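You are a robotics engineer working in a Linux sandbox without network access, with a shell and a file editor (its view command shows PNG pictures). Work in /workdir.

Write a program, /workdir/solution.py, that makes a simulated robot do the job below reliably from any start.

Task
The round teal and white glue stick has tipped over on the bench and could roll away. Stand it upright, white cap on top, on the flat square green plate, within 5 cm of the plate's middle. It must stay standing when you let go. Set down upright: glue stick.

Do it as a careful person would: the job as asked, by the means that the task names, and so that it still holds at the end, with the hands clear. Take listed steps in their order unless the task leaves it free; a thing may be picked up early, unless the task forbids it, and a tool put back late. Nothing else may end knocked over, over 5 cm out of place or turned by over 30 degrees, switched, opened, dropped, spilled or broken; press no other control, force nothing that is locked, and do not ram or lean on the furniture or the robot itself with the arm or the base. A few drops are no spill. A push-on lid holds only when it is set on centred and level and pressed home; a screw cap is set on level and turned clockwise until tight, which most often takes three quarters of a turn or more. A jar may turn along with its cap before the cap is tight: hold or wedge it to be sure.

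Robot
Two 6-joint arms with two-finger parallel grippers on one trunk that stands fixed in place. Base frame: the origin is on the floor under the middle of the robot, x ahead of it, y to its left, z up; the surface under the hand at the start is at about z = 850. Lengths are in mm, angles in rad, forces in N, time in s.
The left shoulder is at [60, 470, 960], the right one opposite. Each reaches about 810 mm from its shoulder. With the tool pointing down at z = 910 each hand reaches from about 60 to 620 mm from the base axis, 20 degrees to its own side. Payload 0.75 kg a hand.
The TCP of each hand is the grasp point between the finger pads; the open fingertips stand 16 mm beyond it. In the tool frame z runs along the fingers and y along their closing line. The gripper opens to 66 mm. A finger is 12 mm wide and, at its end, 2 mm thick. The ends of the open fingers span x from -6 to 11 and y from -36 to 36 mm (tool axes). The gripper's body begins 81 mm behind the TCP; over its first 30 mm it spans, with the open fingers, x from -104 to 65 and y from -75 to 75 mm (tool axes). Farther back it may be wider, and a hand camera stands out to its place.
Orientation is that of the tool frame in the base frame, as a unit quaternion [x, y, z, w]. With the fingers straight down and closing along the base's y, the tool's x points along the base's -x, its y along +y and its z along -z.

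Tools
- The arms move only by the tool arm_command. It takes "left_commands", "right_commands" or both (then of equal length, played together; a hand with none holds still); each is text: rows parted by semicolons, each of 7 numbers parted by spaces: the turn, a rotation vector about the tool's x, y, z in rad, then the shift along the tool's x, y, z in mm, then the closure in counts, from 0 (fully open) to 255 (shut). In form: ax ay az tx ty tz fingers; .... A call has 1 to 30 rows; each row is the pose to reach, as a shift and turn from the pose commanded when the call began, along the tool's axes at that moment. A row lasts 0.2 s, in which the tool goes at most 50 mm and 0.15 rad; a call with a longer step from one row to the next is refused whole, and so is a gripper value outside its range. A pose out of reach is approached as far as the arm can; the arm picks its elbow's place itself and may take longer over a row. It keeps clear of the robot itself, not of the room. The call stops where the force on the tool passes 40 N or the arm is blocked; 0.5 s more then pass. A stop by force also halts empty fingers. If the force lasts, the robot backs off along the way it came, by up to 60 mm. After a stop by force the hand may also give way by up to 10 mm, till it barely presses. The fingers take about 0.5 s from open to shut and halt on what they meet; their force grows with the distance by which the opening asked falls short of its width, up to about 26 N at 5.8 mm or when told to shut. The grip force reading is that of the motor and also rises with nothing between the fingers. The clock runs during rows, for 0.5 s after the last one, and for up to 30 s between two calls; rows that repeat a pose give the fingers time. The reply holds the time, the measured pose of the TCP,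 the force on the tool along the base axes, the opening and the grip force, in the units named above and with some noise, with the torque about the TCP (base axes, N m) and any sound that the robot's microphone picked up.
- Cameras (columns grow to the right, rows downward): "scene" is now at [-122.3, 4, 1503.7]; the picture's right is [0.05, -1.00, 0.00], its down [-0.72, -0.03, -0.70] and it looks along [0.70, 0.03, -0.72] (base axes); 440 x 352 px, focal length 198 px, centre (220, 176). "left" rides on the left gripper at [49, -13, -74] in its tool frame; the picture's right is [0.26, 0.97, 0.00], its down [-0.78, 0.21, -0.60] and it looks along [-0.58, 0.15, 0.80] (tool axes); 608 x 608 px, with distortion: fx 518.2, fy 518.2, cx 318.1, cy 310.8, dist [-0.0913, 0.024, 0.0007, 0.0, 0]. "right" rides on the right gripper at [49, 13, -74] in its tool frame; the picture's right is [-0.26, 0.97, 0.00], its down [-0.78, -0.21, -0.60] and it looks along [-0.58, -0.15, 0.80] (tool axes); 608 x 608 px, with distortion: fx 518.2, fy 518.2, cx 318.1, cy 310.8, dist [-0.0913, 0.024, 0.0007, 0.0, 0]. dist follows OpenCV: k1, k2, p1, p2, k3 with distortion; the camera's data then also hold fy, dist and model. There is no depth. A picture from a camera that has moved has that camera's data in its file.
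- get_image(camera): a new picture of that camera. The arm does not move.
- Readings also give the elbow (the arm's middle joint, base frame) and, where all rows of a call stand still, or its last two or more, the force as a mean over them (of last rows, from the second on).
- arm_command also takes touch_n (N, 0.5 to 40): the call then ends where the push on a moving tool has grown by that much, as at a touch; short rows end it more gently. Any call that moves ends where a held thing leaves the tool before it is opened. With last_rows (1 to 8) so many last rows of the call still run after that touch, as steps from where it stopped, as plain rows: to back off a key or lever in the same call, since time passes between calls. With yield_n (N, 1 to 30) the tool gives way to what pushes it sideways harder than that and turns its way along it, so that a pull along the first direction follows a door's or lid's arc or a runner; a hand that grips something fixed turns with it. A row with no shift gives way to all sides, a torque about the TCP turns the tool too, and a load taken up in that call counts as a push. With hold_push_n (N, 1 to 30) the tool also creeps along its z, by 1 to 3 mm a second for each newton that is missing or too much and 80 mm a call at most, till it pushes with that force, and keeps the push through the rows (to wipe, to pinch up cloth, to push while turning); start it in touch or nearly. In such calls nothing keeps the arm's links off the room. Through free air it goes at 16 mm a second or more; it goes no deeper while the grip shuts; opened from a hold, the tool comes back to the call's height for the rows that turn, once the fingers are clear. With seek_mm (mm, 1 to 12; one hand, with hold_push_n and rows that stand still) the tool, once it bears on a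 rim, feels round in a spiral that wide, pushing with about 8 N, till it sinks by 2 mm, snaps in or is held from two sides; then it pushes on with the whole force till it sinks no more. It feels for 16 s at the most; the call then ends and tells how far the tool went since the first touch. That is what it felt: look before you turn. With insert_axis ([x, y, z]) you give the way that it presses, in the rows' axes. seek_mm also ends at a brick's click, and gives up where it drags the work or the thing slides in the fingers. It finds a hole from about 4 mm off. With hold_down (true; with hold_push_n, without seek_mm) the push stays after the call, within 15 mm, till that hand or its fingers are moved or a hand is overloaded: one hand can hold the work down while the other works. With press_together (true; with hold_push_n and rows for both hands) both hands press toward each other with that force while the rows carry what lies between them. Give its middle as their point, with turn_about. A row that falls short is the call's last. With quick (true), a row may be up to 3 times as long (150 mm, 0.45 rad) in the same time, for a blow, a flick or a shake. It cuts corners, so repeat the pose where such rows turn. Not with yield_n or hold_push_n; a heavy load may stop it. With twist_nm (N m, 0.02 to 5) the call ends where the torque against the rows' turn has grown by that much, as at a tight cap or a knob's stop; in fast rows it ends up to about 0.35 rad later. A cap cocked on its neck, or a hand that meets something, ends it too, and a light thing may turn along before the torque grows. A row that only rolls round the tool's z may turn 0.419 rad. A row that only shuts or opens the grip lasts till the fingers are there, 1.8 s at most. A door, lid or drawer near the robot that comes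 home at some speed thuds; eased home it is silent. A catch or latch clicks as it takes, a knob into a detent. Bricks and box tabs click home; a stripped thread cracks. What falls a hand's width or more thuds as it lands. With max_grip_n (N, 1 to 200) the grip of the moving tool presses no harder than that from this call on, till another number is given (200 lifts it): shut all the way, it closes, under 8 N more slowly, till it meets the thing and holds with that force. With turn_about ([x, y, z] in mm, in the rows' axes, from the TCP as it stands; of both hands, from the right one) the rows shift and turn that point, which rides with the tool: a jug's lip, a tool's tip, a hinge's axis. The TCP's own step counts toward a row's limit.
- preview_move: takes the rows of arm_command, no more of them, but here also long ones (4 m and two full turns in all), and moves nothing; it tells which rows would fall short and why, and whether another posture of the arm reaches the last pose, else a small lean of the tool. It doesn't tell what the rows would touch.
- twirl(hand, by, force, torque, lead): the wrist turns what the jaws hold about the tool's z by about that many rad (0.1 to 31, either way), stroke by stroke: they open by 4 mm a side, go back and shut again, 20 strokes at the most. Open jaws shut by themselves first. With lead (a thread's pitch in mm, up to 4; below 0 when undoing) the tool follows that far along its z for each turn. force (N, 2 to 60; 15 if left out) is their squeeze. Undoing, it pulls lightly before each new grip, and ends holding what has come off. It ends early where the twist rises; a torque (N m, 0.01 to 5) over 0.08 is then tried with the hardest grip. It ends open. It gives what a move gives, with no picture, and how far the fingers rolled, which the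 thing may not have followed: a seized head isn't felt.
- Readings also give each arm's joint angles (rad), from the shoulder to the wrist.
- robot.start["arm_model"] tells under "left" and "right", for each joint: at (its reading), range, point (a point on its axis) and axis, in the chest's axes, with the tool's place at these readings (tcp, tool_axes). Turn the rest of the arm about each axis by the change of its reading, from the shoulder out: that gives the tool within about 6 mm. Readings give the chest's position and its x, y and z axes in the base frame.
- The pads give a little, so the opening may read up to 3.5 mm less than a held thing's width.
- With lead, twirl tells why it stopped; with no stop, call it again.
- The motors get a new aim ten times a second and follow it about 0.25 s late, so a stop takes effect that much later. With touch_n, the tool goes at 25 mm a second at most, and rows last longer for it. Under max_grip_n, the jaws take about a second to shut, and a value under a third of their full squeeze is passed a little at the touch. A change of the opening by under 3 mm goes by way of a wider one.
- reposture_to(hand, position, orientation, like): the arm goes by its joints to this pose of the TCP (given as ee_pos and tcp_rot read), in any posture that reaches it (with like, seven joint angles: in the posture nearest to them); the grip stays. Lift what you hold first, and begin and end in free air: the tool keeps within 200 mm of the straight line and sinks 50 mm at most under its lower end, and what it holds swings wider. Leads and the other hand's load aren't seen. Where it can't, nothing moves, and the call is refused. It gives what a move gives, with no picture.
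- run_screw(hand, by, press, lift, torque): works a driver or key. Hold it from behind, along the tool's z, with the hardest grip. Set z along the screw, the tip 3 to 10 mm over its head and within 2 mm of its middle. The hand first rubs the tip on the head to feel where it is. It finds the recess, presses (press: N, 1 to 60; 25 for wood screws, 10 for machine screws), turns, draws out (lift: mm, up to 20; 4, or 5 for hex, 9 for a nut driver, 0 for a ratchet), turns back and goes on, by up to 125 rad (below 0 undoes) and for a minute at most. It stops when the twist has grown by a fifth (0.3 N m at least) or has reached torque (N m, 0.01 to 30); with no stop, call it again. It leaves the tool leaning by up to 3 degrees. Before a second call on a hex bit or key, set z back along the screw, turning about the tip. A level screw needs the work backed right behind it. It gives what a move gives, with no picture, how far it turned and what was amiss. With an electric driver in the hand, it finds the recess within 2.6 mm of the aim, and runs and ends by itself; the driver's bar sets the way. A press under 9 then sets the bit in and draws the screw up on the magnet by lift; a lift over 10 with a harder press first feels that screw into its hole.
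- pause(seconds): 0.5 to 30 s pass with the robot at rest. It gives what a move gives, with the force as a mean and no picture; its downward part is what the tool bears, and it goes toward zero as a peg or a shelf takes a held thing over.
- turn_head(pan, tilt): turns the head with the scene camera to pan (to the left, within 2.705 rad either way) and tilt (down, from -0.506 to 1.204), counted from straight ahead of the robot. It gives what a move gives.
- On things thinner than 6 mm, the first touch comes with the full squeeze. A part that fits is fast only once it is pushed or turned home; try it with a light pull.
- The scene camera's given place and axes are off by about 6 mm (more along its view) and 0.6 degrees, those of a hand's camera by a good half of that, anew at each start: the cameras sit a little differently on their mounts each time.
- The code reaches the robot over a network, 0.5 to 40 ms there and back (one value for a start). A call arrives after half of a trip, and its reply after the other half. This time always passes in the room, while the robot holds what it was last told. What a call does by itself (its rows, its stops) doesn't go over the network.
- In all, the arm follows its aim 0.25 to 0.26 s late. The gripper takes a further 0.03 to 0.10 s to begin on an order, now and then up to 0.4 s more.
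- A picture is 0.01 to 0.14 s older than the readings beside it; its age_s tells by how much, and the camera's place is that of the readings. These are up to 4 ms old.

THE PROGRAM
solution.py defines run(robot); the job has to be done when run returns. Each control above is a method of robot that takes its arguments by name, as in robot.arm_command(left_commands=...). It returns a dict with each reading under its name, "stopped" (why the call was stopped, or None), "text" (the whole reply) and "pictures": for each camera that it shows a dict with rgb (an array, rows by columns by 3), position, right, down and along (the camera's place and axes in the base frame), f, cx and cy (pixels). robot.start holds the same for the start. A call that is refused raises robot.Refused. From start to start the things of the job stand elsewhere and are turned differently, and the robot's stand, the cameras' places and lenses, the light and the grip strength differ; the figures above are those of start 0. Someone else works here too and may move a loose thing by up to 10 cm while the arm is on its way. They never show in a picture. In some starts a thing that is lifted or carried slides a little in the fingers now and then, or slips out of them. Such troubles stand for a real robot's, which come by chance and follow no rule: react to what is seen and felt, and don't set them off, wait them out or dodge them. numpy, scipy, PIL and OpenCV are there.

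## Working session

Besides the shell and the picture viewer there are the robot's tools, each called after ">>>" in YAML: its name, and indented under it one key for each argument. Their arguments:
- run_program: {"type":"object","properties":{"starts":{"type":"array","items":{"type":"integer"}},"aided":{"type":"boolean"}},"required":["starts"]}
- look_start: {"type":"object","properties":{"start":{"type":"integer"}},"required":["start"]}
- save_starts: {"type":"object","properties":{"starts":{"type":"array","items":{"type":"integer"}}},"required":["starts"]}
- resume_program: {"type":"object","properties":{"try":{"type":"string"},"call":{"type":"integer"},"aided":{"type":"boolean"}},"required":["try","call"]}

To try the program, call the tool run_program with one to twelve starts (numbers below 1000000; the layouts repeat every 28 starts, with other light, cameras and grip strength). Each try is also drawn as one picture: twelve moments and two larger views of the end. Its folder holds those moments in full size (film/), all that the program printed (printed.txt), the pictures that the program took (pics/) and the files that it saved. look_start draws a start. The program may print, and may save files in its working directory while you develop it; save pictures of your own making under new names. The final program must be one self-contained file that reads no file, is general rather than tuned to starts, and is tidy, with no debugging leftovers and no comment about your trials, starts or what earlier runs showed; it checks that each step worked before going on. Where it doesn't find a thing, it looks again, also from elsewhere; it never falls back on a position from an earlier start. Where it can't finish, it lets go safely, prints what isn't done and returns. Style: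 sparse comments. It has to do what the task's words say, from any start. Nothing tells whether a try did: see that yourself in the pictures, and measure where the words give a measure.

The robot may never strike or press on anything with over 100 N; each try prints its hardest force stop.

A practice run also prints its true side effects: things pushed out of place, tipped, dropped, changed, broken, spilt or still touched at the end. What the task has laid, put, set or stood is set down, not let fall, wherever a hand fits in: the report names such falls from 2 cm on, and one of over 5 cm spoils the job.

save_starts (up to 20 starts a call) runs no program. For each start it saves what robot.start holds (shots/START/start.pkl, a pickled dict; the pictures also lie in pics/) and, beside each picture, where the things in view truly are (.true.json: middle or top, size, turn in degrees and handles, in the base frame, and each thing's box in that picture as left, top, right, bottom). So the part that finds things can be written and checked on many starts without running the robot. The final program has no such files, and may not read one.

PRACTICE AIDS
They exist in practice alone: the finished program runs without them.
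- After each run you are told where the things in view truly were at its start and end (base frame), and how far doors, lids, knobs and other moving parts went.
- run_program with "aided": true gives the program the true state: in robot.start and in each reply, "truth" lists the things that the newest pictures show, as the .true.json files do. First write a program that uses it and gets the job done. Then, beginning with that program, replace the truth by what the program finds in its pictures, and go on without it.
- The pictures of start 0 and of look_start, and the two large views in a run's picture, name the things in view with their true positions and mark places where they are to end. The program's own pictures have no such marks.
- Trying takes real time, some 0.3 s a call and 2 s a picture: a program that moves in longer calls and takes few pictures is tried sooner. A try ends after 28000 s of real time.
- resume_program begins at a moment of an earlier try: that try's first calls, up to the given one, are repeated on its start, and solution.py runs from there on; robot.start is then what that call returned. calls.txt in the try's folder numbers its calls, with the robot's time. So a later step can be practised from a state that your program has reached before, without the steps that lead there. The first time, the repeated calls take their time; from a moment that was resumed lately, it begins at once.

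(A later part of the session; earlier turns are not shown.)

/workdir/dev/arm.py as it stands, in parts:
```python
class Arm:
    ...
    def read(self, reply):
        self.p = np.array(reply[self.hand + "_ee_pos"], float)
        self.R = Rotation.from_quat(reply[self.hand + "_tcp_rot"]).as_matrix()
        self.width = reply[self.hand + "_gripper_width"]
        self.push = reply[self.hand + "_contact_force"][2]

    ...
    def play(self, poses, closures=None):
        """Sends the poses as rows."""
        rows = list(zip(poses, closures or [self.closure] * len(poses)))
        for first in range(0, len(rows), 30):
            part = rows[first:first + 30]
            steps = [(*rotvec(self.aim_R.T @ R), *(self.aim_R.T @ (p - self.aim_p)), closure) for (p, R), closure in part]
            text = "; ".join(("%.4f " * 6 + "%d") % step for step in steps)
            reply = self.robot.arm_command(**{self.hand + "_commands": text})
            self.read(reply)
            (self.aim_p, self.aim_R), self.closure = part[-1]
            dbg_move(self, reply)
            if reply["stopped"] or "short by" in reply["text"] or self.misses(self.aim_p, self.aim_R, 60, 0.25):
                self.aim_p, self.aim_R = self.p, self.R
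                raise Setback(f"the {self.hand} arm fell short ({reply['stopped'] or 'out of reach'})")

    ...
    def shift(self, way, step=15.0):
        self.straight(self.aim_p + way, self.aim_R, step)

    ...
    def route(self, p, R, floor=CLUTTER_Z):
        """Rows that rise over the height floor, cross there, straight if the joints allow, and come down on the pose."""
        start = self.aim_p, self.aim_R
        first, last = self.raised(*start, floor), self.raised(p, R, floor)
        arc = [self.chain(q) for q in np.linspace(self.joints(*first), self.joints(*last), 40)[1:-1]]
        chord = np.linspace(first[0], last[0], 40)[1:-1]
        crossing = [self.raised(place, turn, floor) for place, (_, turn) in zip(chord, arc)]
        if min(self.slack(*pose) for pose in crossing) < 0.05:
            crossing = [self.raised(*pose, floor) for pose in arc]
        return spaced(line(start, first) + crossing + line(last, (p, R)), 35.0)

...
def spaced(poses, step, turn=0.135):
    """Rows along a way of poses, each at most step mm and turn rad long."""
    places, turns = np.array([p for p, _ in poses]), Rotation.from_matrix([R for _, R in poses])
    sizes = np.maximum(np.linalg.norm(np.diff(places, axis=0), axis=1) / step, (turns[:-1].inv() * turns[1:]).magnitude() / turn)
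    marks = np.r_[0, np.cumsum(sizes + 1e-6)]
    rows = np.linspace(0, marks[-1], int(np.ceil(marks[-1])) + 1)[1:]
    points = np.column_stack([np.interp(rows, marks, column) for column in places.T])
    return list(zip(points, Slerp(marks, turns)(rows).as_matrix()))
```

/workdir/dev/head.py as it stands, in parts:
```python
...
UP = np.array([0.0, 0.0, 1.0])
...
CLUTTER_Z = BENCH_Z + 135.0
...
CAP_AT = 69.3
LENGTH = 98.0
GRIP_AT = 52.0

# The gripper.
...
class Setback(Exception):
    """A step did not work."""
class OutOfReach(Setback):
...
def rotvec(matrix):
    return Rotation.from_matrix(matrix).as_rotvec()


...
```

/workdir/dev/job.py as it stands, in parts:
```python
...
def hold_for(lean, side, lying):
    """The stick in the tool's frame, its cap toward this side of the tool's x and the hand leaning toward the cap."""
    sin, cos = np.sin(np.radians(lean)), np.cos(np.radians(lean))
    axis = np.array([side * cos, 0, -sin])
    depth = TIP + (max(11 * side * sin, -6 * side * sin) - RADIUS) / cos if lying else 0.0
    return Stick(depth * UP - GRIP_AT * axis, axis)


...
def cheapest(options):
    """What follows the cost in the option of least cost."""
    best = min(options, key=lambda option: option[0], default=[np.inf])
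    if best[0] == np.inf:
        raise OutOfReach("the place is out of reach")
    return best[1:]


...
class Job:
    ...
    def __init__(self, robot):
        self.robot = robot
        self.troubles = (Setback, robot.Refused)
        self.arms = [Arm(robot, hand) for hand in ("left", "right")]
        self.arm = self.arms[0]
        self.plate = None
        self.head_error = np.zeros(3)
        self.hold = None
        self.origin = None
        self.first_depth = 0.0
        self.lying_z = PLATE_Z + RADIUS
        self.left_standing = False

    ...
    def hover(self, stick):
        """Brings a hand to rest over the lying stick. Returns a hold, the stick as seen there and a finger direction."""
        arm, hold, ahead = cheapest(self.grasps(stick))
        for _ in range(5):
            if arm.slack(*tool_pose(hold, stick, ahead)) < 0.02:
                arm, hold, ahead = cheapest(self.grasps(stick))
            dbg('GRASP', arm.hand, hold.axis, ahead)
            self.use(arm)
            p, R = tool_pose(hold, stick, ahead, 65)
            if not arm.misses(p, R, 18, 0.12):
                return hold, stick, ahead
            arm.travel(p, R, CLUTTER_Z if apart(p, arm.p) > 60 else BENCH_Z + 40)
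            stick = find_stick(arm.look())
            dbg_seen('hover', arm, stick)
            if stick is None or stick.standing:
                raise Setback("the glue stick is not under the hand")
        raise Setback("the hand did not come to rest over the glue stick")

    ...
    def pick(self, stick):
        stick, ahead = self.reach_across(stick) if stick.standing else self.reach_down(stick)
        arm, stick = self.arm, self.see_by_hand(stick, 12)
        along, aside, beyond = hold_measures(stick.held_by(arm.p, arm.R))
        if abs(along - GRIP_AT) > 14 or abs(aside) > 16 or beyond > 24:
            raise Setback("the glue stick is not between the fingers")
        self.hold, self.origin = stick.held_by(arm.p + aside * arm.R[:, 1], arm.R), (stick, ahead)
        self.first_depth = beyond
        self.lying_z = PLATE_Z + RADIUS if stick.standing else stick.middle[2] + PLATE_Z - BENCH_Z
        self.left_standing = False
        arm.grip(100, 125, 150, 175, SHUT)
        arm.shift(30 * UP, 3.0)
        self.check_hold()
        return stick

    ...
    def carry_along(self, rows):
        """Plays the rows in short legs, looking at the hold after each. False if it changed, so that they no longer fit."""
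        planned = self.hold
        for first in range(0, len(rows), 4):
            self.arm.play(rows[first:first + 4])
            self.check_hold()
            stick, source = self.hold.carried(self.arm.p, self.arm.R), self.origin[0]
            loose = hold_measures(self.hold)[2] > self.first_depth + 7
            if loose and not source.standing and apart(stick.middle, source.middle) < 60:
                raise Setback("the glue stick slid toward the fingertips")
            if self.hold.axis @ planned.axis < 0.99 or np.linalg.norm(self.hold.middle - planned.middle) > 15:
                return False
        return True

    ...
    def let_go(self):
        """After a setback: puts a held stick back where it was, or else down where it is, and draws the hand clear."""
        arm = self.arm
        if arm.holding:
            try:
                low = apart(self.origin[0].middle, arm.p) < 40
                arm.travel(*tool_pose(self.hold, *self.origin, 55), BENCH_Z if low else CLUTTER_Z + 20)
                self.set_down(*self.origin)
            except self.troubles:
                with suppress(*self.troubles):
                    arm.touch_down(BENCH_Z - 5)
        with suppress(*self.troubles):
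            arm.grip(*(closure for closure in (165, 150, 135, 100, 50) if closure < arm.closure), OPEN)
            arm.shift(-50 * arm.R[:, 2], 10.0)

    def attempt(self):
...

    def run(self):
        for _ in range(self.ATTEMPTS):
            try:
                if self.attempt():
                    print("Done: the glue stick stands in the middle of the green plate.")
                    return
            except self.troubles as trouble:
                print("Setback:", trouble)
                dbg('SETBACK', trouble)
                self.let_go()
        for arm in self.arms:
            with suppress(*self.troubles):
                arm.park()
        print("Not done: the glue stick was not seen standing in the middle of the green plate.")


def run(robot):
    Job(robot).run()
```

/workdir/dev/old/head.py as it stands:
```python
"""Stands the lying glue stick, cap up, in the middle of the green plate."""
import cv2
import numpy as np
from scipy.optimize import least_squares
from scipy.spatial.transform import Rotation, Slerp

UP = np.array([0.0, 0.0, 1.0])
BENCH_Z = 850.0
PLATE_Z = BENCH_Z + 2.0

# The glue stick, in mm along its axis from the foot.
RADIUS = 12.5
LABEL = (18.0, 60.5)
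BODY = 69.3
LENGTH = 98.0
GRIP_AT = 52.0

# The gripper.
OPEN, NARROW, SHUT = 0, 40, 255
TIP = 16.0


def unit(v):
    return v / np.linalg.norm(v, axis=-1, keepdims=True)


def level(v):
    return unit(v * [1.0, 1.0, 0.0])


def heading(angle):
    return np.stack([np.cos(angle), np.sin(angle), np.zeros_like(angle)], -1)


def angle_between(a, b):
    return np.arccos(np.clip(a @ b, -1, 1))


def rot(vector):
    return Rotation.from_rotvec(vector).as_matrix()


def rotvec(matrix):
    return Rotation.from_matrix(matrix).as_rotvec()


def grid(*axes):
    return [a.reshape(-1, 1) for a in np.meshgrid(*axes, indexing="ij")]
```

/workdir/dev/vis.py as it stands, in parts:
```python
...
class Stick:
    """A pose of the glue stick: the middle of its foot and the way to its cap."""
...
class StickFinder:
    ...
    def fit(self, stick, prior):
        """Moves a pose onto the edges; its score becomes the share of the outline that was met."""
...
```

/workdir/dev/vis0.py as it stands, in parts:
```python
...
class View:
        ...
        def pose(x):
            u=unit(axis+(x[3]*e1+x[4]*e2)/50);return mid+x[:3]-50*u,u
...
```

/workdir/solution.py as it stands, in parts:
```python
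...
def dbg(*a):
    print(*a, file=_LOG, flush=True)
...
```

```bash
cd /workdir/runs && sed -n '/SETUP DONE/,$p' 033_start18/log.txt | cut -c1-260 | head -32; echo =======; sed -n '/SETUP DONE/,$p' 033_start16/log.txt | grep -v "^   t" | cut -c1-200 | head -30; echo ======; sed -n '/SETUP DONE/,$p' 033_start8/log.txt | grep -E "GRASP|PLACE|foot|heard|SEEN top|survey" | cut -c1-170
```

```text
=== SETUP DONE
SETBACK forced drop
   t 39.7 l [ 448.6  -17.2 1015.1] err [0.1 3.6 3.2] [-0.4  0.7  1.1] F [0.2 0.9 0.7] w 66.4 q [ 1.03  0.5   1.22 -0.63  0.77  1.75]  []
   t 41.4 l [ 417.2   -7.1 1031.4] err [  2.3  -2.4 -13.8] [1.1 0.4 0. ] F [ 12.9 -19.9   0.8] w 66.4 q [ 1.07  0.41  1.31 -0.65  0.81  1.76]  []
   t 44.7 l [ 331.6  469.8 1090.1] err [ 1.8 -0.2 -9.9] [-0.7  1.3  0.2] F [ 0.9  0.5 -9.9] w 66.4 q [-0.01 -0.27  1.76  0.01  1.68 -0.01]  []
survey [ 440.6 -163.   852. ] [(array([671.7, -71.1, 862.5]), array([0.8, 0.6, 0. ]), np.float64(0.85)), (array([670.8, -70.8, 862.5]), array([0.8, 0.6, 0. ]), np.float64(0.85))]
   t 51.9 r [ 625.4 -102.7 1038.4] err [-0.9 -2.   0.9] [ 0.3  0.7 -0.5] F [-26.7 -19.6 -10.5] w 66.3 q [ 0.62  0.76  0.64 -0.17  1.04 -2.75]  []
SEEN top [672.4 -82.9 858.3] [ 0.75  0.66 -0.03] y -40.1 z 249.9 s 170.9 lean -134.6 sc 0.91 true []
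SETBACK the place is out of reach
   t 53.5 r [ 626.1 -102.  1038.7] err [-0.2 -1.3  1.2] [ 0.2  0.6 -0.6] F [-27.1 -19.3  -9.5] w 66.3 q [ 0.62  0.76  0.63 -0.17  1.05 -2.76]  []
   t 54.7 r [ 616.  -104.7 1031.3] err [ 20.1   8.8 -43.8] [-1.   2.3 -0.2] F [-26.  -18.9  -8.9] w 66.3 q [ 0.62  0.73  0.7  -0.17  1.04 -2.75] stopped in row 4 (right hand): the force on the tool passed its limit at 40 []
   t 60.6 r [ 335.7 -469.5 1092.4] err [ 5.9  0.5 -7.6] [0.6 0.1 0.3] F [13.9 -0.3  5.5] w 66.3 q [-0.01 -0.27  1.75  0.01  1.66 -0.01]  []
survey [ 440.7 -162.8  852. ] [(array([671.7, -71.1, 862.5]), array([0.8, 0.6, 0. ]), np.float64(0.85)), (array([673.2, -69. , 862.5]), array([0.8, 0.6, 0. ]), np.float64(0.85))]
   t 68.1 r [ 627.9 -103.9 1037.2] err [ 1.6 -3.2 -0.3] [ 0.2 -0.1 -0.5] F [-28.1 -20.2 -10.5] w 66.3 q [ 0.62  0.75  0.66 -0.17  1.02 -2.75]  []
SEEN top [672.4 -82.5 858.4] [ 0.75  0.66 -0.03] y -45.8 z 250.8 s 176.4 lean -134.2 sc 0.91 true []
SETBACK the place is out of reach
   t 69.6 r [ 627.9 -103.  1037.2] err [ 1.6 -2.3 -0.3] [ 0.2 -0.  -0.4] F [-26.1 -18.9 -10.8] w 66.3 q [ 0.62  0.76  0.65 -0.17  1.02 -2.75]  []
   t 71.3 r [ 601.6 -110.7 1051.2] err [  6.1   2.9 -23.5] [-0.8  1.2 -0.1] F [27.3 18.8  6.7] w 66.3 q [ 0.63  0.64  0.81 -0.18  1.01 -2.74]  []
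   t 77.1 r [ 336.3 -468.5 1091.6] err [ 6.5  1.5 -8.4] [0.7 0.  0.5] F [15.1  0.9  7.3] w 66.3 q [-0.   -0.27  1.75  0.01  1.66 -0.01]  []
survey [ 440.4 -164.   852. ] [(array([671.7, -71.1, 862.5]), array([0.8, 0.6, 0. ]), np.float64(0.85)), (array([670.6, -71.7, 862.5]), array([0.8, 0.6, 0. ]), np.float64(0.85))]
   t 84.5 r [ 628.4 -102.1 1036.4] err [ 2.1 -1.4 -1.1] [ 0.1 -0.1 -0.2] F [-28.3 -20.2  -9.9] w 66.3 q [ 0.62  0.76  0.65 -0.17  1.02 -2.76]  []
SEEN top [672.6 -82.8 858.4] [ 0.75  0.66 -0.03] y -43.1 z 249.5 s 175.9 lean -134.2 sc 0.91 true []
SETBACK the place is out of reach
   t 86.1 r [ 628.8 -101.5 1036.4] err [ 2.5 -0.8 -1.1] [ 0.1 -0.2 -0. ] F [-25.5 -19.2  -9.4] w 66.3 q [ 0.62  0.76  0.64 -0.17  1.02 -2.76]  []
   t 87.3 r [ 619.4 -105.  1028.9] err [ 23.9   8.7 -45.8] [-1.   1.3  0.2] F [-26.8 -19.   -8.8] w 66.3 q [ 0.62  0.73  0.72 -0.17  1.01 -2.76] stopped in row 4 (right hand): the force on the tool passed its limit at 40 []
   t 93.2 r [ 335.  -468.8 1093.7] err [ 5.2  1.2 -6.3] [0.5 0.  0.7] F [14.3 -0.3  7.2] w 66.3 q [-0.   -0.27  1.75  0.01  1.67 -0.01]  []
survey [ 439.7 -164.3  852. ] [(array([671.7, -71.1, 862.5]), array([0.8, 0.6, 0. ]), np.float64(0.86)), (array([670.1, -70.9, 862.5]), array([0.8, 0.6, 0. ]), np.float64(0.85))]
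   t 100.5 r [ 629.4 -103.6 1039. ] err [ 3.1 -2.9  1.5] [-0.   0.1 -0.3] F [-26.3 -19.2  -9.8] w 66.3 q [ 0.61  0.77  0.62 -0.17  1.04 -2.77]  []
SEEN top [672.8 -82.8 858.2] [ 0.75  0.67 -0.03] y -46.4 z 252.7 s 178.3 lean -134.4 sc 0.90 true []
SETBACK the place is out of reach
   t 102.0 r [ 630.4 -102.7 1039.4] err [ 4.1 -2.   1.9] [ 0.1 -0.2 -0.3] F [-25.2 -18.4  -8.6] w 66.3 q [ 0.61  0.78  0.61 -0.17  1.04 -2.77]  []
   t 103.2 r [ 622.6 -104.5 1030.1] err [ 27.2   9.  -44.6] [-0.9  1.1 -0.2] F [-17.1 -11.5  -3. ] w 66.3 q [ 0.62  0.74  0.69 -0.17  1.03 -2.76] stopped in row 4 (right hand): the force on the tool passed its limit at 40 []
=======
=== SETUP DONE
SETBACK forced drop
survey [ 343.  -168.4  852. ] [(array([460.9,  98.9, 862.5]), array([0.5, 0.9, 0. ]), np.float64(0.89)), (array([463.6,  98.1, 862.5]), array([0.5, 0.9, 0. ]), np.float64(0.88))]
SEEN top [462.5  99.8 848.8] [0.49 0.87 0.  ] y 28.8 z 212.3 s -47.6 lean 25.2 sc 0.96 true []
GRASP left [-0.9  0.  -0.4] [ 0.  0. -1.]
SEEN hover [465.1  97.8 848.9] [0.49 0.87 0.01] y -4.7 z 87.6 s 14.2 lean 25.7 sc 0.93 true []
GRASP left [-0.9  0.  -0.4] [ 0.  0. -1.]
SEEN by12 [465.5  96.7 849.6] [0.49 0.87 0.01] y 1.5 z 37.2 s 39.3 lean 25.5 sc 0.89 true []
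TOUCH 3 7.4 0.1/7.9 0.0/11.2 0.1/13.8 0.0/15.0
SEEN by12 [465.7  96.3 849.6] [0.49 0.87 0.02] y 7.4 z 32.5 s 40.8 lean 25.5 sc 0.82 true []
SETBACK the glue stick is not between the fingers
survey [ 343.3 -168.5  852. ] [(array([463.2,  97.2, 862.5]), array([0.5, 0.9, 0. ]), np.float64(0.9)), (array([460.3,  96.7, 862.5]), array([0.5, 0.9, 0. ]), np.float64(0.89))]
SEEN top [463.3  98.7 848.6] [0.49 0.87 0.01] y 32.3 z 213.0 s -46.0 lean 25.5 sc 0.95 true []
GRASP left [-0.9  0.  -0.4] [ 0.  0. -1.]
SEEN hover [465.2  97.  848.9] [0.49 0.87 0.01] y -0.9 z 87.5 s 16.6 lean 25.5 sc 0.95 true []
GRASP left [-0.9  0.  -0.4] [ 0.  0. -1.]
SEEN by12 [465.8  96.7 849.4] [0.49 0.87 0.02] y 0.3 z 38.5 s 38.9 lean 25.3 sc 0.88 true []
TOUCH 3 6.8 0.7/5.7 0.3/7.7 0.2/10.8 0.0/13.7
SEEN by12 [465.6  96.7 849.5] [0.49 0.87 0.02] y 2.6 z 26.1 s 42.6 lean 25.2 sc 0.80 true []
SETBACK the glue stick is not between the fingers
survey [ 343.  -168.4  852. ] [(array([461.4,  97.2, 862.5]), array([0.5, 0.9, 0. ]), np.float64(0.91)), (array([463. ,  97.4, 862.5]), array([0.5, 0.9, 0. ]), np.float64(0.91))]
SEEN top [463.   99.1 848.5] [0.49 0.87 0.  ] y 29.9 z 210.9 s -46.5 lean 25.4 sc 0.96 true []
GRASP left [-0.9  0.  -0.4] [ 0.  0. -1.]
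SEEN hover [465.7  97.  849. ] [0.49 0.87 0.02] y -2.5 z 85.2 s 16.8 lean 25.7 sc 0.96 true []
GRASP left [-0.9  0.  -0.4] [ 0.  0. -1.]
SEEN by12 [465.7  96.5 849.1] [0.49 0.87 0.02] y 1.3 z 41.1 s 37.2 lean 25.6 sc 0.88 true []
TOUCH 3 6.8 0.7/2.2 0.5/5.9 0.4/6.0 0.0/8.7
SEEN by12 [465.7  96.  850.2] [0.49 0.87 0.01] y 2.2 z 20.3 s 46.6 lean 24.5 sc 0.90 true []
SEEN held [468.7  94.  861.6] [0.53 0.85 0.02] y -3.6 z 23.7 s 44.7 lean 25.0 sc 0.87 true []
PLACE [ 345.8 -167.9  852. ] [0. 0. 1.] [ 0.7 -0.7  0. ] plate [ 343.  -168.4  852. ] [ 2.8  0.5 -0. ]
======
survey [ 444.7 -172.7  852. ] [(array([ 568.1, -229.8,  862.5]), array([1. , 0.1, 0. ]), np.float64(0.92)), (array([ 569.5, -231.4,  862.5]), array([1. , 0.1, 0. ]), np.f
SEEN top [ 556.5 -220.6  872.8] [ 1.    0.05 -0.01] y 729.5 z 187.3 s 790.2 lean -152.1 sc 0.97 true []
GRASP right [0.9 0.  0.4] [ 0.  0. -1.]
GRASP right [0.9 0.  0.4] [ 0.  0. -1.]
PLACE [ 385.6 -188.4  864.2] [1. 0. 0.] [ 0.  0. -1.] plate [ 444.7 -172.7  852. ] [-10.2 -15.8  -0. ]
   t 85.4 r [ 440.7 -186.8  939.7] err [0.4 0.3 8.6] [ 0.6 -0.3 -0.5] F [0.9 0.8 4.6] w 23.9 q [ 0.76  0.25  1.73 -0.4   0.87 -2.11]  ['heard: pop']
foot [ 385.8 -188.2  870.2] target [ 385.6 -188.4  864.2]
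survey [ 444.9 -172.6  852. ] [(array([ 443.6, -173.5,  862.5]), array([1. , 0.1, 0. ]), np.float64(0.9)), (array([ 444.3, -174.5,  862.5]), array([1. , 0.1, 0. ]), np.fl
SEEN top [ 434.1 -165.4  861.7] [0.99 0.08 0.08] y -51.9 z 205.8 s -47.4 lean 30.9 sc 0.78 true []
GRASP right [-0.9  0.  -0.4] [ 0.  0. -1.]
GRASP right [-0.9  0.  -0.4] [ 0.  0. -1.]
GRASP right [-0.9  0.  -0.4] [ 0.  0. -1.]
PLACE [ 444.6 -180.3  852. ] [0. 0. 1.] [1.  0.3 0. ] plate [ 444.9 -172.6  852. ] [-0.3 -7.8 -0. ]
PLACE [ 444.6 -180.3  852. ] [0. 0. 1.] [1.  0.3 0. ] plate [ 444.9 -172.6  852. ] [-0.3 -7.8 -0. ]
foot [ 447.1 -178.5  849.8] target [ 444.6 -180.3  852. ]
survey [ 445.3 -172.5  852. ] [(array([ 457.6, -159.9,  901. ]), array([0., 0., 1.]), np.float64(0.86)), (array([ 480. , -168.1,  862.5]), array([ 1. , -0.3,  0. ]), np.f
```

View /workdir/runs/033_start18/film.png

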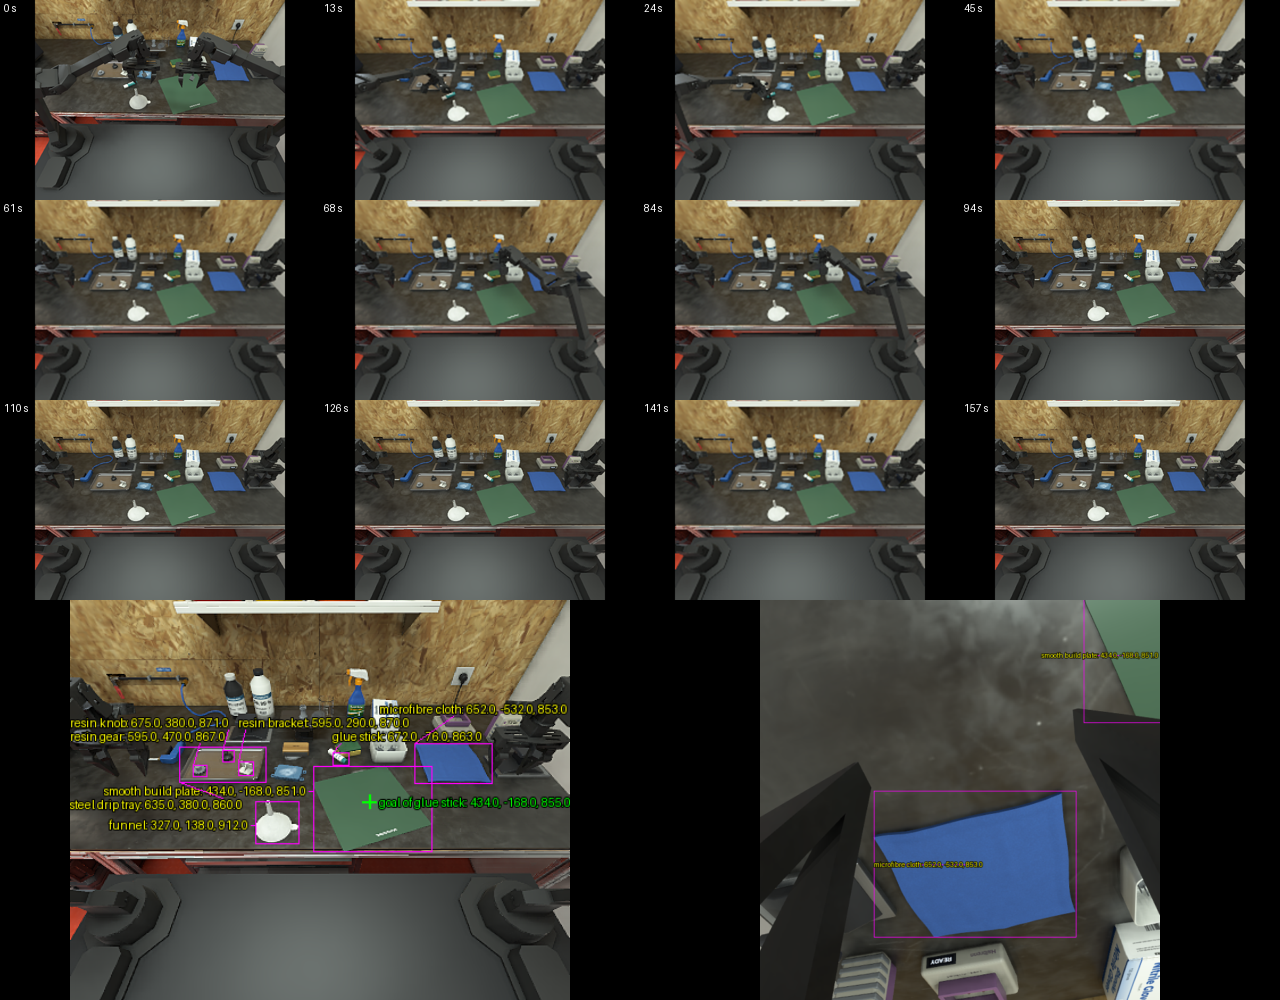

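```bash
cd /workdir/runs && sed -n '/SETUP DONE/,$p' 033_start8/log.txt | awk '/TOUCH/{n++} n>=1' | cut -c1-200 | awk 'NR<=2 || (NR>6 && NR<48)'; grep -n "" 033_start8/calls.txt | awk '$2>70 && $2<100' | grep image | cut -c1-60
```

```text
TOUCH 4 9.3 30.0/2.1 29.9/3.4 28.1/5.2 26.4/5.2 24.5/5.0 22.2/6.5 20.0/5.9 18.2/5.2 15.4/4.9 12.8/5.3 10.4/5.7 7.4/6.4 5.1/4.9 2.9/5.8 0.7/7.0 0.4/7.9 0.4/9.2 0.2/10.1 0.0/12.6
   t 71.7 r [ 568.2 -238.8  868.1] err [2.6 2.8 7.4] [ 1.2 -1.2  0.1] F [-1.4  0.3  3.7] w 51.9 q [ 0.5   0.55  1.5  -0.32  0.68 -2.44]  []
   t 76.8 r [ 563.3 -241.6  869.3] err [-2.3  0.  -4.4] [ 0.2  0.6 -0.3] F [7.7 5.1 1.7] w 23.8 q [ 0.5   0.55  1.49 -0.31  0.72 -2.45]  []
   t 79.5 r [ 560.3 -242.9  883.8] err [ -5.3  -1.3 -19.9] [-0.4  1.9 -0.3] F [ 0.2 -0.1 -8.8] w 23.8 q [ 0.5   0.53  1.47 -0.28  0.79 -2.48]  []
SEEN held [ 551.9 -244.7  877.1] [ 1.    0.04 -0.02] y 1.3 z 7.7 s 58.0 lean -154.4 sc 0.87 true []
PLACE [ 385.6 -188.4  864.2] [1. 0. 0.] [ 0.  0. -1.] plate [ 444.7 -172.7  852. ] [-10.2 -15.8  -0. ]
   t 81.6 r [ 548.  -231.8  995.6] err [  3.    0.9 -14.4] [ 0.   1.4 -0.2] F [17.2  9.1  1.5] w 23.8 q [ 0.53  0.4   1.29 -0.24  1.08 -2.53]  []
SEEN held [ 539.7 -233.3  988.9] [ 1.    0.03 -0.02] y 1.2 z 7.6 s 58.0 lean -154.4 sc 0.83 true []
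   t 83.8 r [ 442.5 -188.2  984.8] err [  2.2  -1.1 -10.7] [-0.7  1.2 -0.4] F [12.1 10.9  0.3] w 23.8 q [ 0.76  0.22  1.6  -0.35  1.04 -2.2 ]  []
SEEN held [ 434.1 -189.3  978.2] [ 1.   -0.01 -0.02] y 1.1 z 7.5 s 58.0 lean -154.3 sc 0.86 true []
   t 85.4 r [ 440.7 -186.8  939.7] err [0.4 0.3 8.6] [ 0.6 -0.3 -0.5] F [0.9 0.8 4.6] w 23.9 q [ 0.76  0.25  1.73 -0.4   0.87 -2.11]  ['heard: pop']
SEEN held [ 432.6 -187.8  932.8] [ 1.   -0.01  0.  ] y 1.2 z 7.6 s 57.9 lean -154.3 sc 0.77 true []
   t 87.6 r [ 440.8 -186.7  911.2] err [0.9 0.8 6.7] [ 0.7 -0.2 -0.3] F [2.9 0.8 5.7] w 23.9 q [ 0.76  0.29  1.76 -0.43  0.8  -2.09]  []
SEEN held [ 432.7 -187.7  904.1] [ 1.  0. -0.] y 1.0 z 7.8 s 57.9 lean -154.3 sc 0.77 true []
   t 89.2 r [ 440.8 -186.8  896.5] err [1.6 1.5 8. ] [ 0.7 -0.2 -0.2] F [0.9 1.6 6.3] w 23.9 q [ 0.76  0.31  1.78 -0.45  0.76 -2.06]  []
   t 89.9 r [ 440.4 -186.9  893.9] err [1.2 1.4 7.9] [ 0.8 -0.2 -0.2] F [1.7 2.  5.9] w 23.9 q [ 0.77  0.31  1.79 -0.45  0.75 -2.06]  []
   t 90.6 r [ 440.7 -186.6  891.4] err [1.5 1.7 7.9] [ 0.9 -0.2 -0. ] F [1.2 2.4 5.5] w 23.9 q [ 0.77  0.32  1.79 -0.45  0.75 -2.05]  []
   t 91.3 r [ 440.1 -187.2  888. ] err [0.9 1.1 7. ] [ 0.7 -0.1 -0.2] F [1.3 1.5 5.5] w 23.9 q [ 0.77  0.33  1.8  -0.46  0.74 -2.05]  []
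   t 92.0 r [ 440.  -187.   885.1] err [0.8 1.3 6.6] [ 0.7 -0.1 -0.2] F [1.7 2.2 4.5] w 23.9 q [ 0.77  0.33  1.8  -0.46  0.73 -2.04]  []
   t 92.7 r [ 439.7 -187.7  882.3] err [0.5 0.6 6.3] [ 0.8 -0.2 -0.2] F [2.4 1.3 5.2] w 23.9 q [ 0.77  0.33  1.81 -0.47  0.72 -2.03]  []
   t 93.4 r [ 439.8 -187.4  879.8] err [0.6 0.9 6.3] [ 0.7 -0.1 -0.2] F [1.6 0.6 5.1] w 23.9 q [ 0.77  0.34  1.81 -0.47  0.72 -2.03]  []
   t 94.1 r [ 440.3 -187.   877.3] err [1.1 1.3 6.3] [ 0.7 -0.2 -0.2] F [2.4 2.  5.9] w 23.9 q [ 0.77  0.34  1.81 -0.47  0.71 -2.02]  []
foot [ 385.8 -188.2  870.2] target [ 385.6 -188.4  864.2]
   t 97.2 r [ 439.7 -187.1  876.2] err [0.5 1.2 5.2] [ 0.7 -0.4 -0.2] F [ 0.9 -2.   3.1] w 65.7 q [ 0.77  0.34  1.81 -0.49  0.71 -2.01]  []
   t 99.1 r [ 411.9 -188.1  922.1] err [ 1.1  0.2 -7.4] [-0.2  0.8 -0.3] F [10.9 10.1 -3.4] w 65.7 q [ 0.81  0.22  1.82 -0.43  0.85 -2.05]  []
   t 105.0 r [ 331.4 -470.4 1096.1] err [ 1.5 -0.3 -4. ] [0.9 0.8 0.3] F [ 6.7  0.6 -0.3] w 65.7 q [-0.01 -0.27  1.74  0.02  1.69 -0.02]  []
survey [ 444.9 -172.6  852. ] [(array([ 443.6, -173.5,  862.5]), array([1. , 0.1, 0. ]), np.float64(0.9)), (array([ 444.3, -174.5,  862.5]), array([1. , 0.1, 0. ]), np.float64(0.9))]
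   t 109.1 r [ 442.  -176.8 1040.4] err [-1.6 -3.3  2.9] [ 0.2 -0.  -0.3] F [-18.9  -9.7  -6.9] w 65.7 q [0.5  0.61 0.8  0.41 1.92 1.17]  []
SEEN top [ 434.1 -165.4  861.7] [0.99 0.08 0.08] y -51.9 z 205.8 s -47.4 lean 30.9 sc 0.78 true []
GRASP right [-0.9  0.  -0.4] [ 0.  0. -1.]
   t 112.3 r [ 441.7 -165.8  937.8] err [ 0.4 -1.   6. ] [ 0.7  0.1 -0.8] F [-2.  -2.   3.9] w 65.7 q [0.6  0.74 0.89 0.19 1.81 0.55]  []
SEEN hover [ 434.3 -173.4  865.1] [ 1.    0.05 -0.04] y -7.6 z 76.7 s 27.9 lean 18.2 sc 0.80 true []
GRASP right [-0.9  0.  -0.4] [ 0.  0. -1.]
   t 113.5 r [ 440.8 -172.4  936.9] err [-1.2  0.6  2.6] [ 0.3 -0.4  0.7] F [-21.  -12.7  -3.9] w 65.7 q [0.57 0.81 0.78 0.24 1.95 0.55]  []
SEEN hover [ 434.7 -175.7  867.1] [ 1.    0.04 -0.04] y -2.7 z 76.9 s 18.2 lean 24.6 sc 0.79 true []
GRASP right [-0.9  0.  -0.4] [ 0.  0. -1.]
   t 115.6 r [ 443.8 -173.6  907.7] err [0.1 2.4 6.9] [ 0.7 -0.5  0.2] F [4.7 3.3 4.7] w 51.8 q [0.56 0.83 0.84 0.25 1.87 0.55]  []
SEEN by12 [ 437.  -175.8  867.3] [ 1.    0.04 -0.03] y -2.3 z 44.8 s 33.1 lean 25.1 sc 0.73 true []
   t 117.2 r [ 445.9 -173.2  884.9] err [-3.5  1.   4.1] [0.5 0.4 0.1] F [-20.4 -11.6   0.2] w 51.8 q [0.56 0.88 0.84 0.24 1.85 0.54]  []
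   t 117.9 r [ 447.1 -173.   882.9] err [-2.3  1.2  4.6] [0.5 0.4 0.2] F [-19.8 -12.2   0.8] w 51.8 q [0.56 0.89 0.83 0.24 1.85 0.54]  []
   t 118.6 r [ 447.9 -172.3  880.4] err [-1.5  1.9  4.6] [0.5 0.1 0.2] F [-15.9  -9.9   1.2] w 51.8 q [0.56 0.89 0.83 0.24 1.84 0.54]  []
   t 119.3 r [ 449.5 -171.4  879.3] err [0.1 2.8 6. ] [ 0.9 -0.2  0.1] F [3.4 2.5 4.7] w 51.8 q [0.56 0.89 0.83 0.24 1.83 0.54]  []
   t 120.1 r [ 449.6 -171.4  877.3] err [0.2 2.8 6.5] [ 0.9 -0.2  0.1] F [-1.3 -0.2  5.3] w 51.8 q [0.56 0.89 0.83 0.24 1.83 0.54]  []
63:63 74.4 s get_image
66:66 79.5 s get_image
68:68 81.6 s get_image
70:70 83.8 s get_image
72:72 85.4 s get_image
73:73 86.2 s get_image
75:75 87.6 s get_image
```

```bash
cd /workdir/runs && python - <<'E'
import glob,re
for d in sorted(glob.glob('03[0-3]_*')):
    L=open(d+'/log.txt').read().split('\n');z0=None;out=[]
    for l in L:
        m=re.match(r'SEEN (\w+) \[.*\] y (\S+) z (\S+) s (\S+) lean (\S+) sc (\S+)',l)
        if not m: continue
        tag=m[1];z,s=float(m[3]),float(m[4])
        if tag=='by12': z0=z;s0=s;new=True
        elif tag=='held':
            if new: out.append([]);new=False;out[-1].append('[z%.0f s%.0f]'%(z0,s0))
            out[-1].append('%.0f'%(z-z0))
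    print(d[:3],d[9:],' | '.join(' '.join(o) for o in out))
E
```

```text
030 113 [z-1 s50] -1 -1 -1 -1 -1 -1 -1 -2 -1
030 114 [z5 s52] 2 1 1 1 1 1 0 1 0
030 115 [z15 s46] 0 0 0 2 2 2 2 2 2
030 116 [z1 s54] 1 1 0 1 0 0 1 0 1
030 117 [z10 s44] -0 -1 -1 -1 -2 -2 -2 -2 -2
030 118 [z12 s46] 1 0 0 -0 -0 0 -0 0 0
031 10 [z-1 s54] 0 1 1 1 1 0 1 1 1 | [z1 s56] 3 2 3 2 2 2 2
031 13 [z7 s50] 1 2 2 1 1 1 1 1 1 1 1 2 1 1 | [z8 s48] -1 -1 -1 1 0 3 2 4 6
031 2 [z7 s51] 1 1 | [z5 s52] 1 1 2 2 1 1 1 1 1
031 4 [z11 s51] 1 | [z11 s50] 1 1 1 3 4 4 4 4 4
031 6 [z8 s50] 0 1 0 1 0 0 | [z9 s47] -3 -2 -3 -2 -3 -3 -3 -3
031 7 [z2 s54] 1 1 | [z3 s52] 0 1 1 0 -1 -1 -1 -1 -2
032 0 [z4 s53] 1 | [z4 s51] 1 1 1 1 1 1 1 1 0
032 11 [z4 s52] 2 | [z4 s51] 2 2 7 10 10 10 9 9
032 12 [z10 s50] 0 | [z-3 s54] 1 1 2 2 2 3 3 3 3
032 14 [z9 s49] 2 | [z4 s51] 1 2 1 1 1 1 0 -0 0 0
032 3 [z4 s52] 1 | [z4 s50] 2 1 0 1 0 0 0 0
032 5 [z4 s47] -0
032 8 [z6 s48] -0
032 9 [z15 s45] 1
033 15 [z6 s47] 0 | [z6 s47] 0 1 0 -0 -1 0 -0 -0 -1
033 16 [z16 s46] 0 | [z20 s47] 3 2 3 3 3 2 2 2
033 17 [z5 s51] 0
033 18 [z9 s48] -0
033 19 [z6 s51] 1 | [z4 s52] 1 1 1 1 0 0 0 0
033 5 [z4 s47] -1
033 8 [z7 s49] 0 | [z8 s58] 0 0 -0 0 0 | [z20 s45] -9 -8 3 2 4 4 4
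033 9 [z15 s46] 1 | [z7 s53] 0 -0 0 0 0 0 0 1 0 0 0 | [z9 s52] 0 0 1 1 2 2 2 2 2
```

```bash
cd /workdir/dev && python - <<'E'
j=open('job.py').read()
j=j.replace('''    return Stick(depth * UP - GRIP_AT * axis, axis)
''','''    return Stick(depth * UP - (GRIP_AT if side < 0 else REVERSED_GRIP_AT) * axis, axis)
''')
j=j.replace("if abs(along - GRIP_AT) > 14 or abs(aside) > 16 or beyond > 24:","if not 32 < along < CAP_AT - 8 or abs(aside) > 16 or beyond > 24:")
j=j.replace("self.first_depth + 7","self.first_depth + 6")
j=j.replace('''            arm.shift(-50 * arm.R[:, 2], 10.0)
''','''            if arm.p[2] < CLUTTER_Z:
                arm.shift(-50 * arm.R[:, 2], 10.0)
''')
j=j.replace('''    def run(self):
        for _ in range(self.ATTEMPTS):
''','''    def run(self):
        unreachable = 0
        for _ in range(self.ATTEMPTS):
''')
j=j.replace('''                self.let_go()
        for arm in self.arms:
''','''                self.let_go()
                unreachable += isinstance(trouble, OutOfReach)
                if unreachable == 3:
                    break
        for arm in self.arms:
''')
open('job.py','w').write(j)
h=open('head.py').read()
h=h.replace("GRIP_AT = 52.0\n","GRIP_AT = 51.0\nREVERSED_GRIP_AT = 43.0\n")
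open('head.py','w').write(h)
E
awk 'length>120{print FILENAME": "FNR": "length}' head.py vis.py arm.py job.py; sed -n '/def let_go/,/def attempt/p' job.py
```

```text
arm.py: 72: 122
arm.py: 137: 121
arm.py: 169: 129
job.py: 167: 121
job.py: 237: 124
    def let_go(self):
        """After a setback: puts a held stick back where it was, or else down where it is, and draws the hand clear."""
        arm = self.arm
        if arm.holding:
            try:
                low = apart(self.origin[0].middle, arm.p) < 40
                arm.travel(*tool_pose(self.hold, *self.origin, 55), BENCH_Z if low else CLUTTER_Z + 20)
                self.set_down(*self.origin)
            except self.troubles:
                with suppress(*self.troubles):
                    arm.touch_down(BENCH_Z - 5)
        with suppress(*self.troubles):
            arm.grip(*(closure for closure in (165, 150, 135, 100, 50) if closure < arm.closure), OPEN)
            if arm.p[2] < CLUTTER_Z:
                arm.shift(-50 * arm.R[:, 2], 10.0)

    def attempt(self):
```

```bash
cd /workdir/dev && python - <<'E'
a=open('arm.py').read()
a=a.replace('''            steps = [(*rotvec(self.aim_R.T @ R), *(self.aim_R.T @ (p - self.aim_p)), closure) for (p, R), closure in part]
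''','''            steps = [(*rotvec(self.aim_R.T @ R), *(self.aim_R.T @ (p - self.aim_p)), closure)
                     for (p, R), closure in part]
''')
a=a.replace('''"""Rows that rise over the height floor, cross there, straight if the joints allow, and come down on the pose."""''','''"""Rows that rise over the height floor, cross there, straight if the joints allow, and sink to the pose."""''')
a=a.replace('''    sizes = np.maximum(np.linalg.norm(np.diff(places, axis=0), axis=1) / step, (turns[:-1].inv() * turns[1:]).magnitude() / turn)
''','''    lengths, angles = np.linalg.norm(np.diff(places, axis=0), axis=1), (turns[:-1].inv() * turns[1:]).magnitude()
    sizes = np.maximum(lengths / step, angles / turn)
''')
a=a.replace('''raise Setback(f"the {self.hand} arm fell short ({reply['stopped'] or 'out of reach'})")''','''raise Setback(f"the {self.hand} arm's move ended early ({reply['stopped'] or 'out of reach'})")''')
open('arm.py','w').write(a)
j=open('job.py').read()
j=j.replace('''"""Brings a hand to rest over the lying stick. Returns a hold, the stick as seen there and a finger direction."""''','''"""Brings a hand to rest over the lying stick. Returns a hold, the stick as now seen and a finger direction."""''')
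j=j.replace('''"""Plays the rows in short legs, looking at the hold after each. False if it changed, so that they no longer fit."""''','''"""Plays the rows in short legs, looking at the hold after each. False if they no longer suit it."""''')
j=j.replace("self.troubles = (Setback, robot.Refused)","self.troubles = (Setback, robot.Refused, ValueError)")
j=j.replace('''raise OutOfReach("the place is out of reach")''','''raise OutOfReach("no pose of the arms reaches there")''')
open('job.py','w').write(j)
E
cat > final.sh <<'E'
cat head.py vis.py arm.py job.py | grep -vE '^\s*(if upright: )?dbg(_move|_seen)?\(' > ../solution.py
E
sh final.sh; cd ..; grep -n "dbg" solution.py; awk 'length>120{print FNR": "length}' solution.py; python -m pyflakes solution.py 2>&1 | head; python -m pycodestyle --max-line-length=120 solution.py 2>&1 | head; python -c "import solution"; wc -l solution.py; sed -n '/^class Job/,$p' solution.py
```

```text
python3.13: No module named pyflakes
python3.13: No module named pycodestyle
881 solution.py
class Job:
    ATTEMPTS = 8
    NEAR_ENOUGH = 40.0
    HEAD_POSES = [(0.0, 0.85), (0.4, 0.95), (-0.4, 0.95)]
    SWEEP = [np.array([x, y, BENCH_Z]) for y in (0, 220, -220, 440, -440) for x in (350, 550)]
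    # Cost, lean and side. The last four can't stand the stick up, but can lay it down another way round.
    GRIPS = [(0, 25, -1), (1, 33, -1), (2, 19, -1), (0, 0, -1), (0, 0, 1), (0, -25, 1), (1, -33, 1)]

    def __init__(self, robot):
        self.robot = robot
        self.troubles = (Setback, robot.Refused, ValueError)
        self.arms = [Arm(robot, hand) for hand in ("left", "right")]
        self.plate = None
        self.head_error = np.zeros(3)
        self.hold = None
        self.origin = None
        self.first_depth = 0.0
        self.lying_z = PLATE_Z + RADIUS
        self.left_standing = False

    def use(self, arm):
        if arm is not self.arm:
            self.arm.park()
        self.arm = arm

    def scene(self):
        return View(self.robot.get_image(camera="scene")["pictures"]["scene"])

    def look_down_on(self, spot, way=np.array([1.0, 0.0, 0.0]), height=175.0):
        arm, p, R = cheapest(option for arm in self.arms for option in viewpoints(arm, spot, way, height))
        self.use(arm)
        arm.travel(p, R)
        return arm.look()

    def survey(self):
        """Finds the plate, with the arms out of the way, and returns guesses at the stick."""
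        for arm in self.arms:
            arm.park()
        self.plate, guesses = None, []
        for pan, tilt in self.HEAD_POSES:
            self.robot.turn_head(pan=pan, tilt=tilt)
            view = self.scene()
            self.plate = find_plate(view) if self.plate is None else self.plate
            guesses = guesses or spot_sticks(view)
            if self.plate is not None and guesses:
                break
        for spot in self.SWEEP[:6]:
            if self.plate is None:
                with suppress(OutOfReach):
                    self.plate = find_plate(self.look_down_on(spot, height=330.0))
        if self.plate is None:
            raise Setback("the green plate is not in sight")
        return guesses

    def locate(self, guesses):
        """Checks the best guesses with a hand's camera, then searches the bench with it."""
        spots = []
        for guess in guesses:
            if len(spots) < 3 and all(apart(guess.middle, spot) > 80 for spot, *_ in spots):
                spots.append((guess.foot,) if guess.standing else (guess.middle, guess.axis))
        for spot in spots + [(spot,) for spot in self.SWEEP]:
            try:
                stick = find_stick(self.look_down_on(*spot))
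            except OutOfReach:
                continue
            if stick is not None:
                return stick
        raise Setback("the glue stick is not in sight")

    def places(self, arm, hold):
        """Costs, poses and finger directions for the held stick on the plate: upright, or else lying ready for that."""
        middle = self.plate + self.head_error
        out = level(middle - arm.shoulder)
        for short in (0, 8, 16, 24, 60, 90, 120):
            stick = Stick(middle - short * out, UP)
            for cost, ahead in reaches(arm, hold, stick):
                yield cost + short / 20 + 3 * (short > 24), stick, ahead
        upright_grip = hold_for(*self.GRIPS[0][1:], True)
        for short in (0, 50, 100):
            for axis in heading(np.radians(np.arange(0, 360, 30))):
                stick = Stick(middle - short * out + (self.lying_z - PLATE_Z) * UP - axis * LENGTH / 2, axis)
                for cost, ahead in reaches(arm, hold, stick):
                    for again, _ in (way for other in self.arms for way in reaches(other, upright_grip, stick)):
                        yield 15 + cost + 2 * again + short / 100, stick, ahead

    def grasps(self, stick):
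        """Costs, arms, holds and finger directions that take the stick so that it can go on the plate."""
        rest = Stick(stick.foot * [1, 1, 0] + PLATE_Z * UP, UP) if stick.standing else stick
        for arm in self.arms:
            for cost, lean, side in self.GRIPS:
                hold = hold_for(lean, side, not stick.standing)
                ways = list(reaches(arm, hold, rest))
                if ways:
                    onward = min((place[0] for place in self.places(arm, hold)), default=np.inf)
                    yield from ((cost + strain + onward, arm, hold, ahead) for strain, ahead in ways)

    def see_by_hand(self, expected, doubt):
        stick = find_stick_by_hand(self.arm.look(), self.arm.R, expected, doubt)
        if stick is None:
            raise Setback("the glue stick is not before the fingers")
        return stick

    def hover(self, stick):
        """Brings a hand to rest over the lying stick. Returns a hold, the stick as now seen and a finger direction."""
        arm, hold, ahead = cheapest(self.grasps(stick))
        for _ in range(5):
            if arm.slack(*tool_pose(hold, stick, ahead)) < 0.02:
                arm, hold, ahead = cheapest(self.grasps(stick))
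            self.use(arm)
            p, R = tool_pose(hold, stick, ahead, 65)
            if not arm.misses(p, R, 18, 0.12):
                return hold, stick, ahead
            arm.travel(p, R, CLUTTER_Z if apart(p, arm.p) > 60 else BENCH_Z + 40)
            stick = find_stick(arm.look())
            if stick is None or stick.standing:
                raise Setback("the glue stick is not under the hand")
        raise Setback("the hand did not come to rest over the glue stick")

    def reach_down(self, stick):
        """Brings the open fingers round the lying stick, their tips just off the bench."""
        hold, stick, ahead = self.hover(stick)
        arm = self.arm
        arm.closure = NARROW
        arm.settle_on(*tool_pose(hold, stick, ahead, 32))
        stick = self.see_by_hand(stick, 12)
        p, R = tool_pose(hold, stick, ahead, 16)
        arm.settle_on(p + SLACK_DRAG * level(p - arm.shoulder), R)
        if not arm.touch_down(BENCH_Z - 5):
            raise Setback("the bench was not felt")
        arm.take_up_slack()
        return stick, ahead

    def reach_across(self, stick):
        """Brings the open fingers round the standing stick from the side."""
        arm, hold, ahead = cheapest(self.grasps(stick))
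        self.use(arm)
        stick = Stick(stick.foot * [1, 1, 0] + PLATE_Z * UP, UP)
        p, R = tool_pose(hold, stick, ahead)
        arm.travel(p - 100 * R[:, 2], R)
        for gap, doubt in ((65, 45), (35, 15), (0, 15)):
            stick = self.see_by_hand(stick, doubt)
            p, R = tool_pose(hold, stick, ahead)
            arm.settle_on(p - gap * R[:, 2], R)
        return stick, ahead

    def pick(self, stick):
        stick, ahead = self.reach_across(stick) if stick.standing else self.reach_down(stick)
        arm, stick = self.arm, self.see_by_hand(stick, 12)
        along, aside, beyond = hold_measures(stick.held_by(arm.p, arm.R))
        if not 32 < along < CAP_AT - 8 or abs(aside) > 16 or beyond > 24:
            raise Setback("the glue stick is not between the fingers")
        self.hold, self.origin = stick.held_by(arm.p + aside * arm.R[:, 1], arm.R), (stick, ahead)
        self.first_depth = beyond
        self.lying_z = PLATE_Z + RADIUS if stick.standing else stick.middle[2] + PLATE_Z - BENCH_Z
        self.left_standing = False
        arm.grip(100, 125, 150, 175, SHUT)
        arm.shift(30 * UP, 3.0)
        self.check_hold()
        return stick

    def check_hold(self):
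        arm = self.arm
        if not arm.holding:
            raise Setback("the glue stick is not in the fingers")
        stick = find_stick_by_hand(arm.look(), arm.R, self.hold.carried(arm.p, arm.R))
        if stick is not None:
            self.hold = stick.held_by(arm.p, arm.R)

    def carry_along(self, rows):
        """Plays the rows in short legs, looking at the hold after each. False if they no longer suit it."""
        planned = self.hold
        for first in range(0, len(rows), 4):
            self.arm.play(rows[first:first + 4])
            self.check_hold()
            stick, source = self.hold.carried(self.arm.p, self.arm.R), self.origin[0]
            loose = hold_measures(self.hold)[2] > self.first_depth + 6
            if loose and not source.standing and apart(stick.middle, source.middle) < 60:
                raise Setback("the glue stick slid toward the fingertips")
            if self.hold.axis @ planned.axis < 0.99 or np.linalg.norm(self.hold.middle - planned.middle) > 15:
                return False
        return True

    def carry(self):
        """Takes the stick over its place on the plate, which may be moved meanwhile, and returns that place."""
        for _ in range(6):
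            place = cheapest(self.places(self.arm, self.hold))
            if not self.carry_along(self.arm.route(*tool_pose(self.hold, *place, 60))):
                continue
            plate = find_plate(self.scene())
            if plate is not None and apart(plate, self.plate) > 12:
                self.plate = plate
            elif self.arm.strain(tool_pose(self.hold, *place)) < np.inf:
                return place
        raise Setback("no place on the plate suits the hold")

    def set_down(self, place, ahead):
        """Lowers the stick onto its foot. A lying one stops just short, as pressing it down could pop its cap."""
        arm = self.arm
        arm.settle_on(*tool_pose(self.hold, place, ahead, 42))
        self.check_hold()
        arm.settle_on(*tool_pose(self.hold, place, ahead, 24))
        height = tool_pose(self.hold, place, ahead)[0][2]
        felt = arm.touch_down(height - 30 if place.standing else height + 8)
        if not arm.holding or arm.p[2] > height + 23 or (place.standing and not felt):
            raise Setback("the glue stick did not get down to the surface")

    def release(self):
        self.arm.grip(170, 160, 150, 140, 120, 90, 50, OPEN)
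        self.arm.shift(-65 * self.arm.R[:, 2], 10.0)

    def let_go(self):
        """After a setback: puts a held stick back where it was, or else down where it is, and draws the hand clear."""
        arm = self.arm
        if arm.holding:
            try:
                low = apart(self.origin[0].middle, arm.p) < 40
                arm.travel(*tool_pose(self.hold, *self.origin, 55), BENCH_Z if low else CLUTTER_Z + 20)
                self.set_down(*self.origin)
            except self.troubles:
                with suppress(*self.troubles):
                    arm.touch_down(BENCH_Z - 5)
        with suppress(*self.troubles):
            arm.grip(*(closure for closure in (165, 150, 135, 100, 50) if closure < arm.closure), OPEN)
            if arm.p[2] < CLUTTER_Z:
                arm.shift(-50 * arm.R[:, 2], 10.0)

    def attempt(self):
        """Looks at the bench and moves the stick once. True if there was nothing left to do."""
        guesses = self.survey()
        on_plate = [guess for guess in guesses if apart(guess.foot, self.plate) < PLATE_SIDE / 2]
        upright = best_of([guess for guess in on_plate if guess.standing], on_plate[0].score - 0.06 if on_plate else 0)
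        centred = upright is not None and apart(upright.foot, self.plate) < self.NEAR_ENOUGH
        if centred and self.left_standing:
            return True
        stick = self.locate(guesses)
        if centred and stick.standing:
            self.left_standing = True
            return False
        self.head_error = np.zeros(3)
        stick = self.pick(stick)
        for guess in guesses:
            if guess.standing == stick.standing and apart(guess.middle, stick.middle) < 45:
                trust = 1.0 if apart(guess.middle, self.plate) < PLATE_SIDE / 2 else 0.5
                self.head_error = trust * (stick.middle - guess.middle) * [1, 1, 0]
                break
        place, ahead = self.carry()
        self.set_down(place, ahead)
        stick = self.hold.carried(self.arm.p, self.arm.R)
        self.release()
        self.left_standing = place.standing and self.see_by_hand(stick, 15).standing
        return False

    def run(self):
        unreachable = 0
        for _ in range(self.ATTEMPTS):
            try:
                if self.attempt():
                    print("Done: the glue stick stands in the middle of the green plate.")
                    return
            except self.troubles as trouble:
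                print("Setback:", trouble)
                self.let_go()
                unreachable += isinstance(trouble, OutOfReach)
                if unreachable == 3:
                    break
        for arm in self.arms:
            with suppress(*self.troubles):
                arm.park()
        print("Not done: the glue stick was not seen standing in the middle of the green plate.")


def run(robot):
    Job(robot).run()
```

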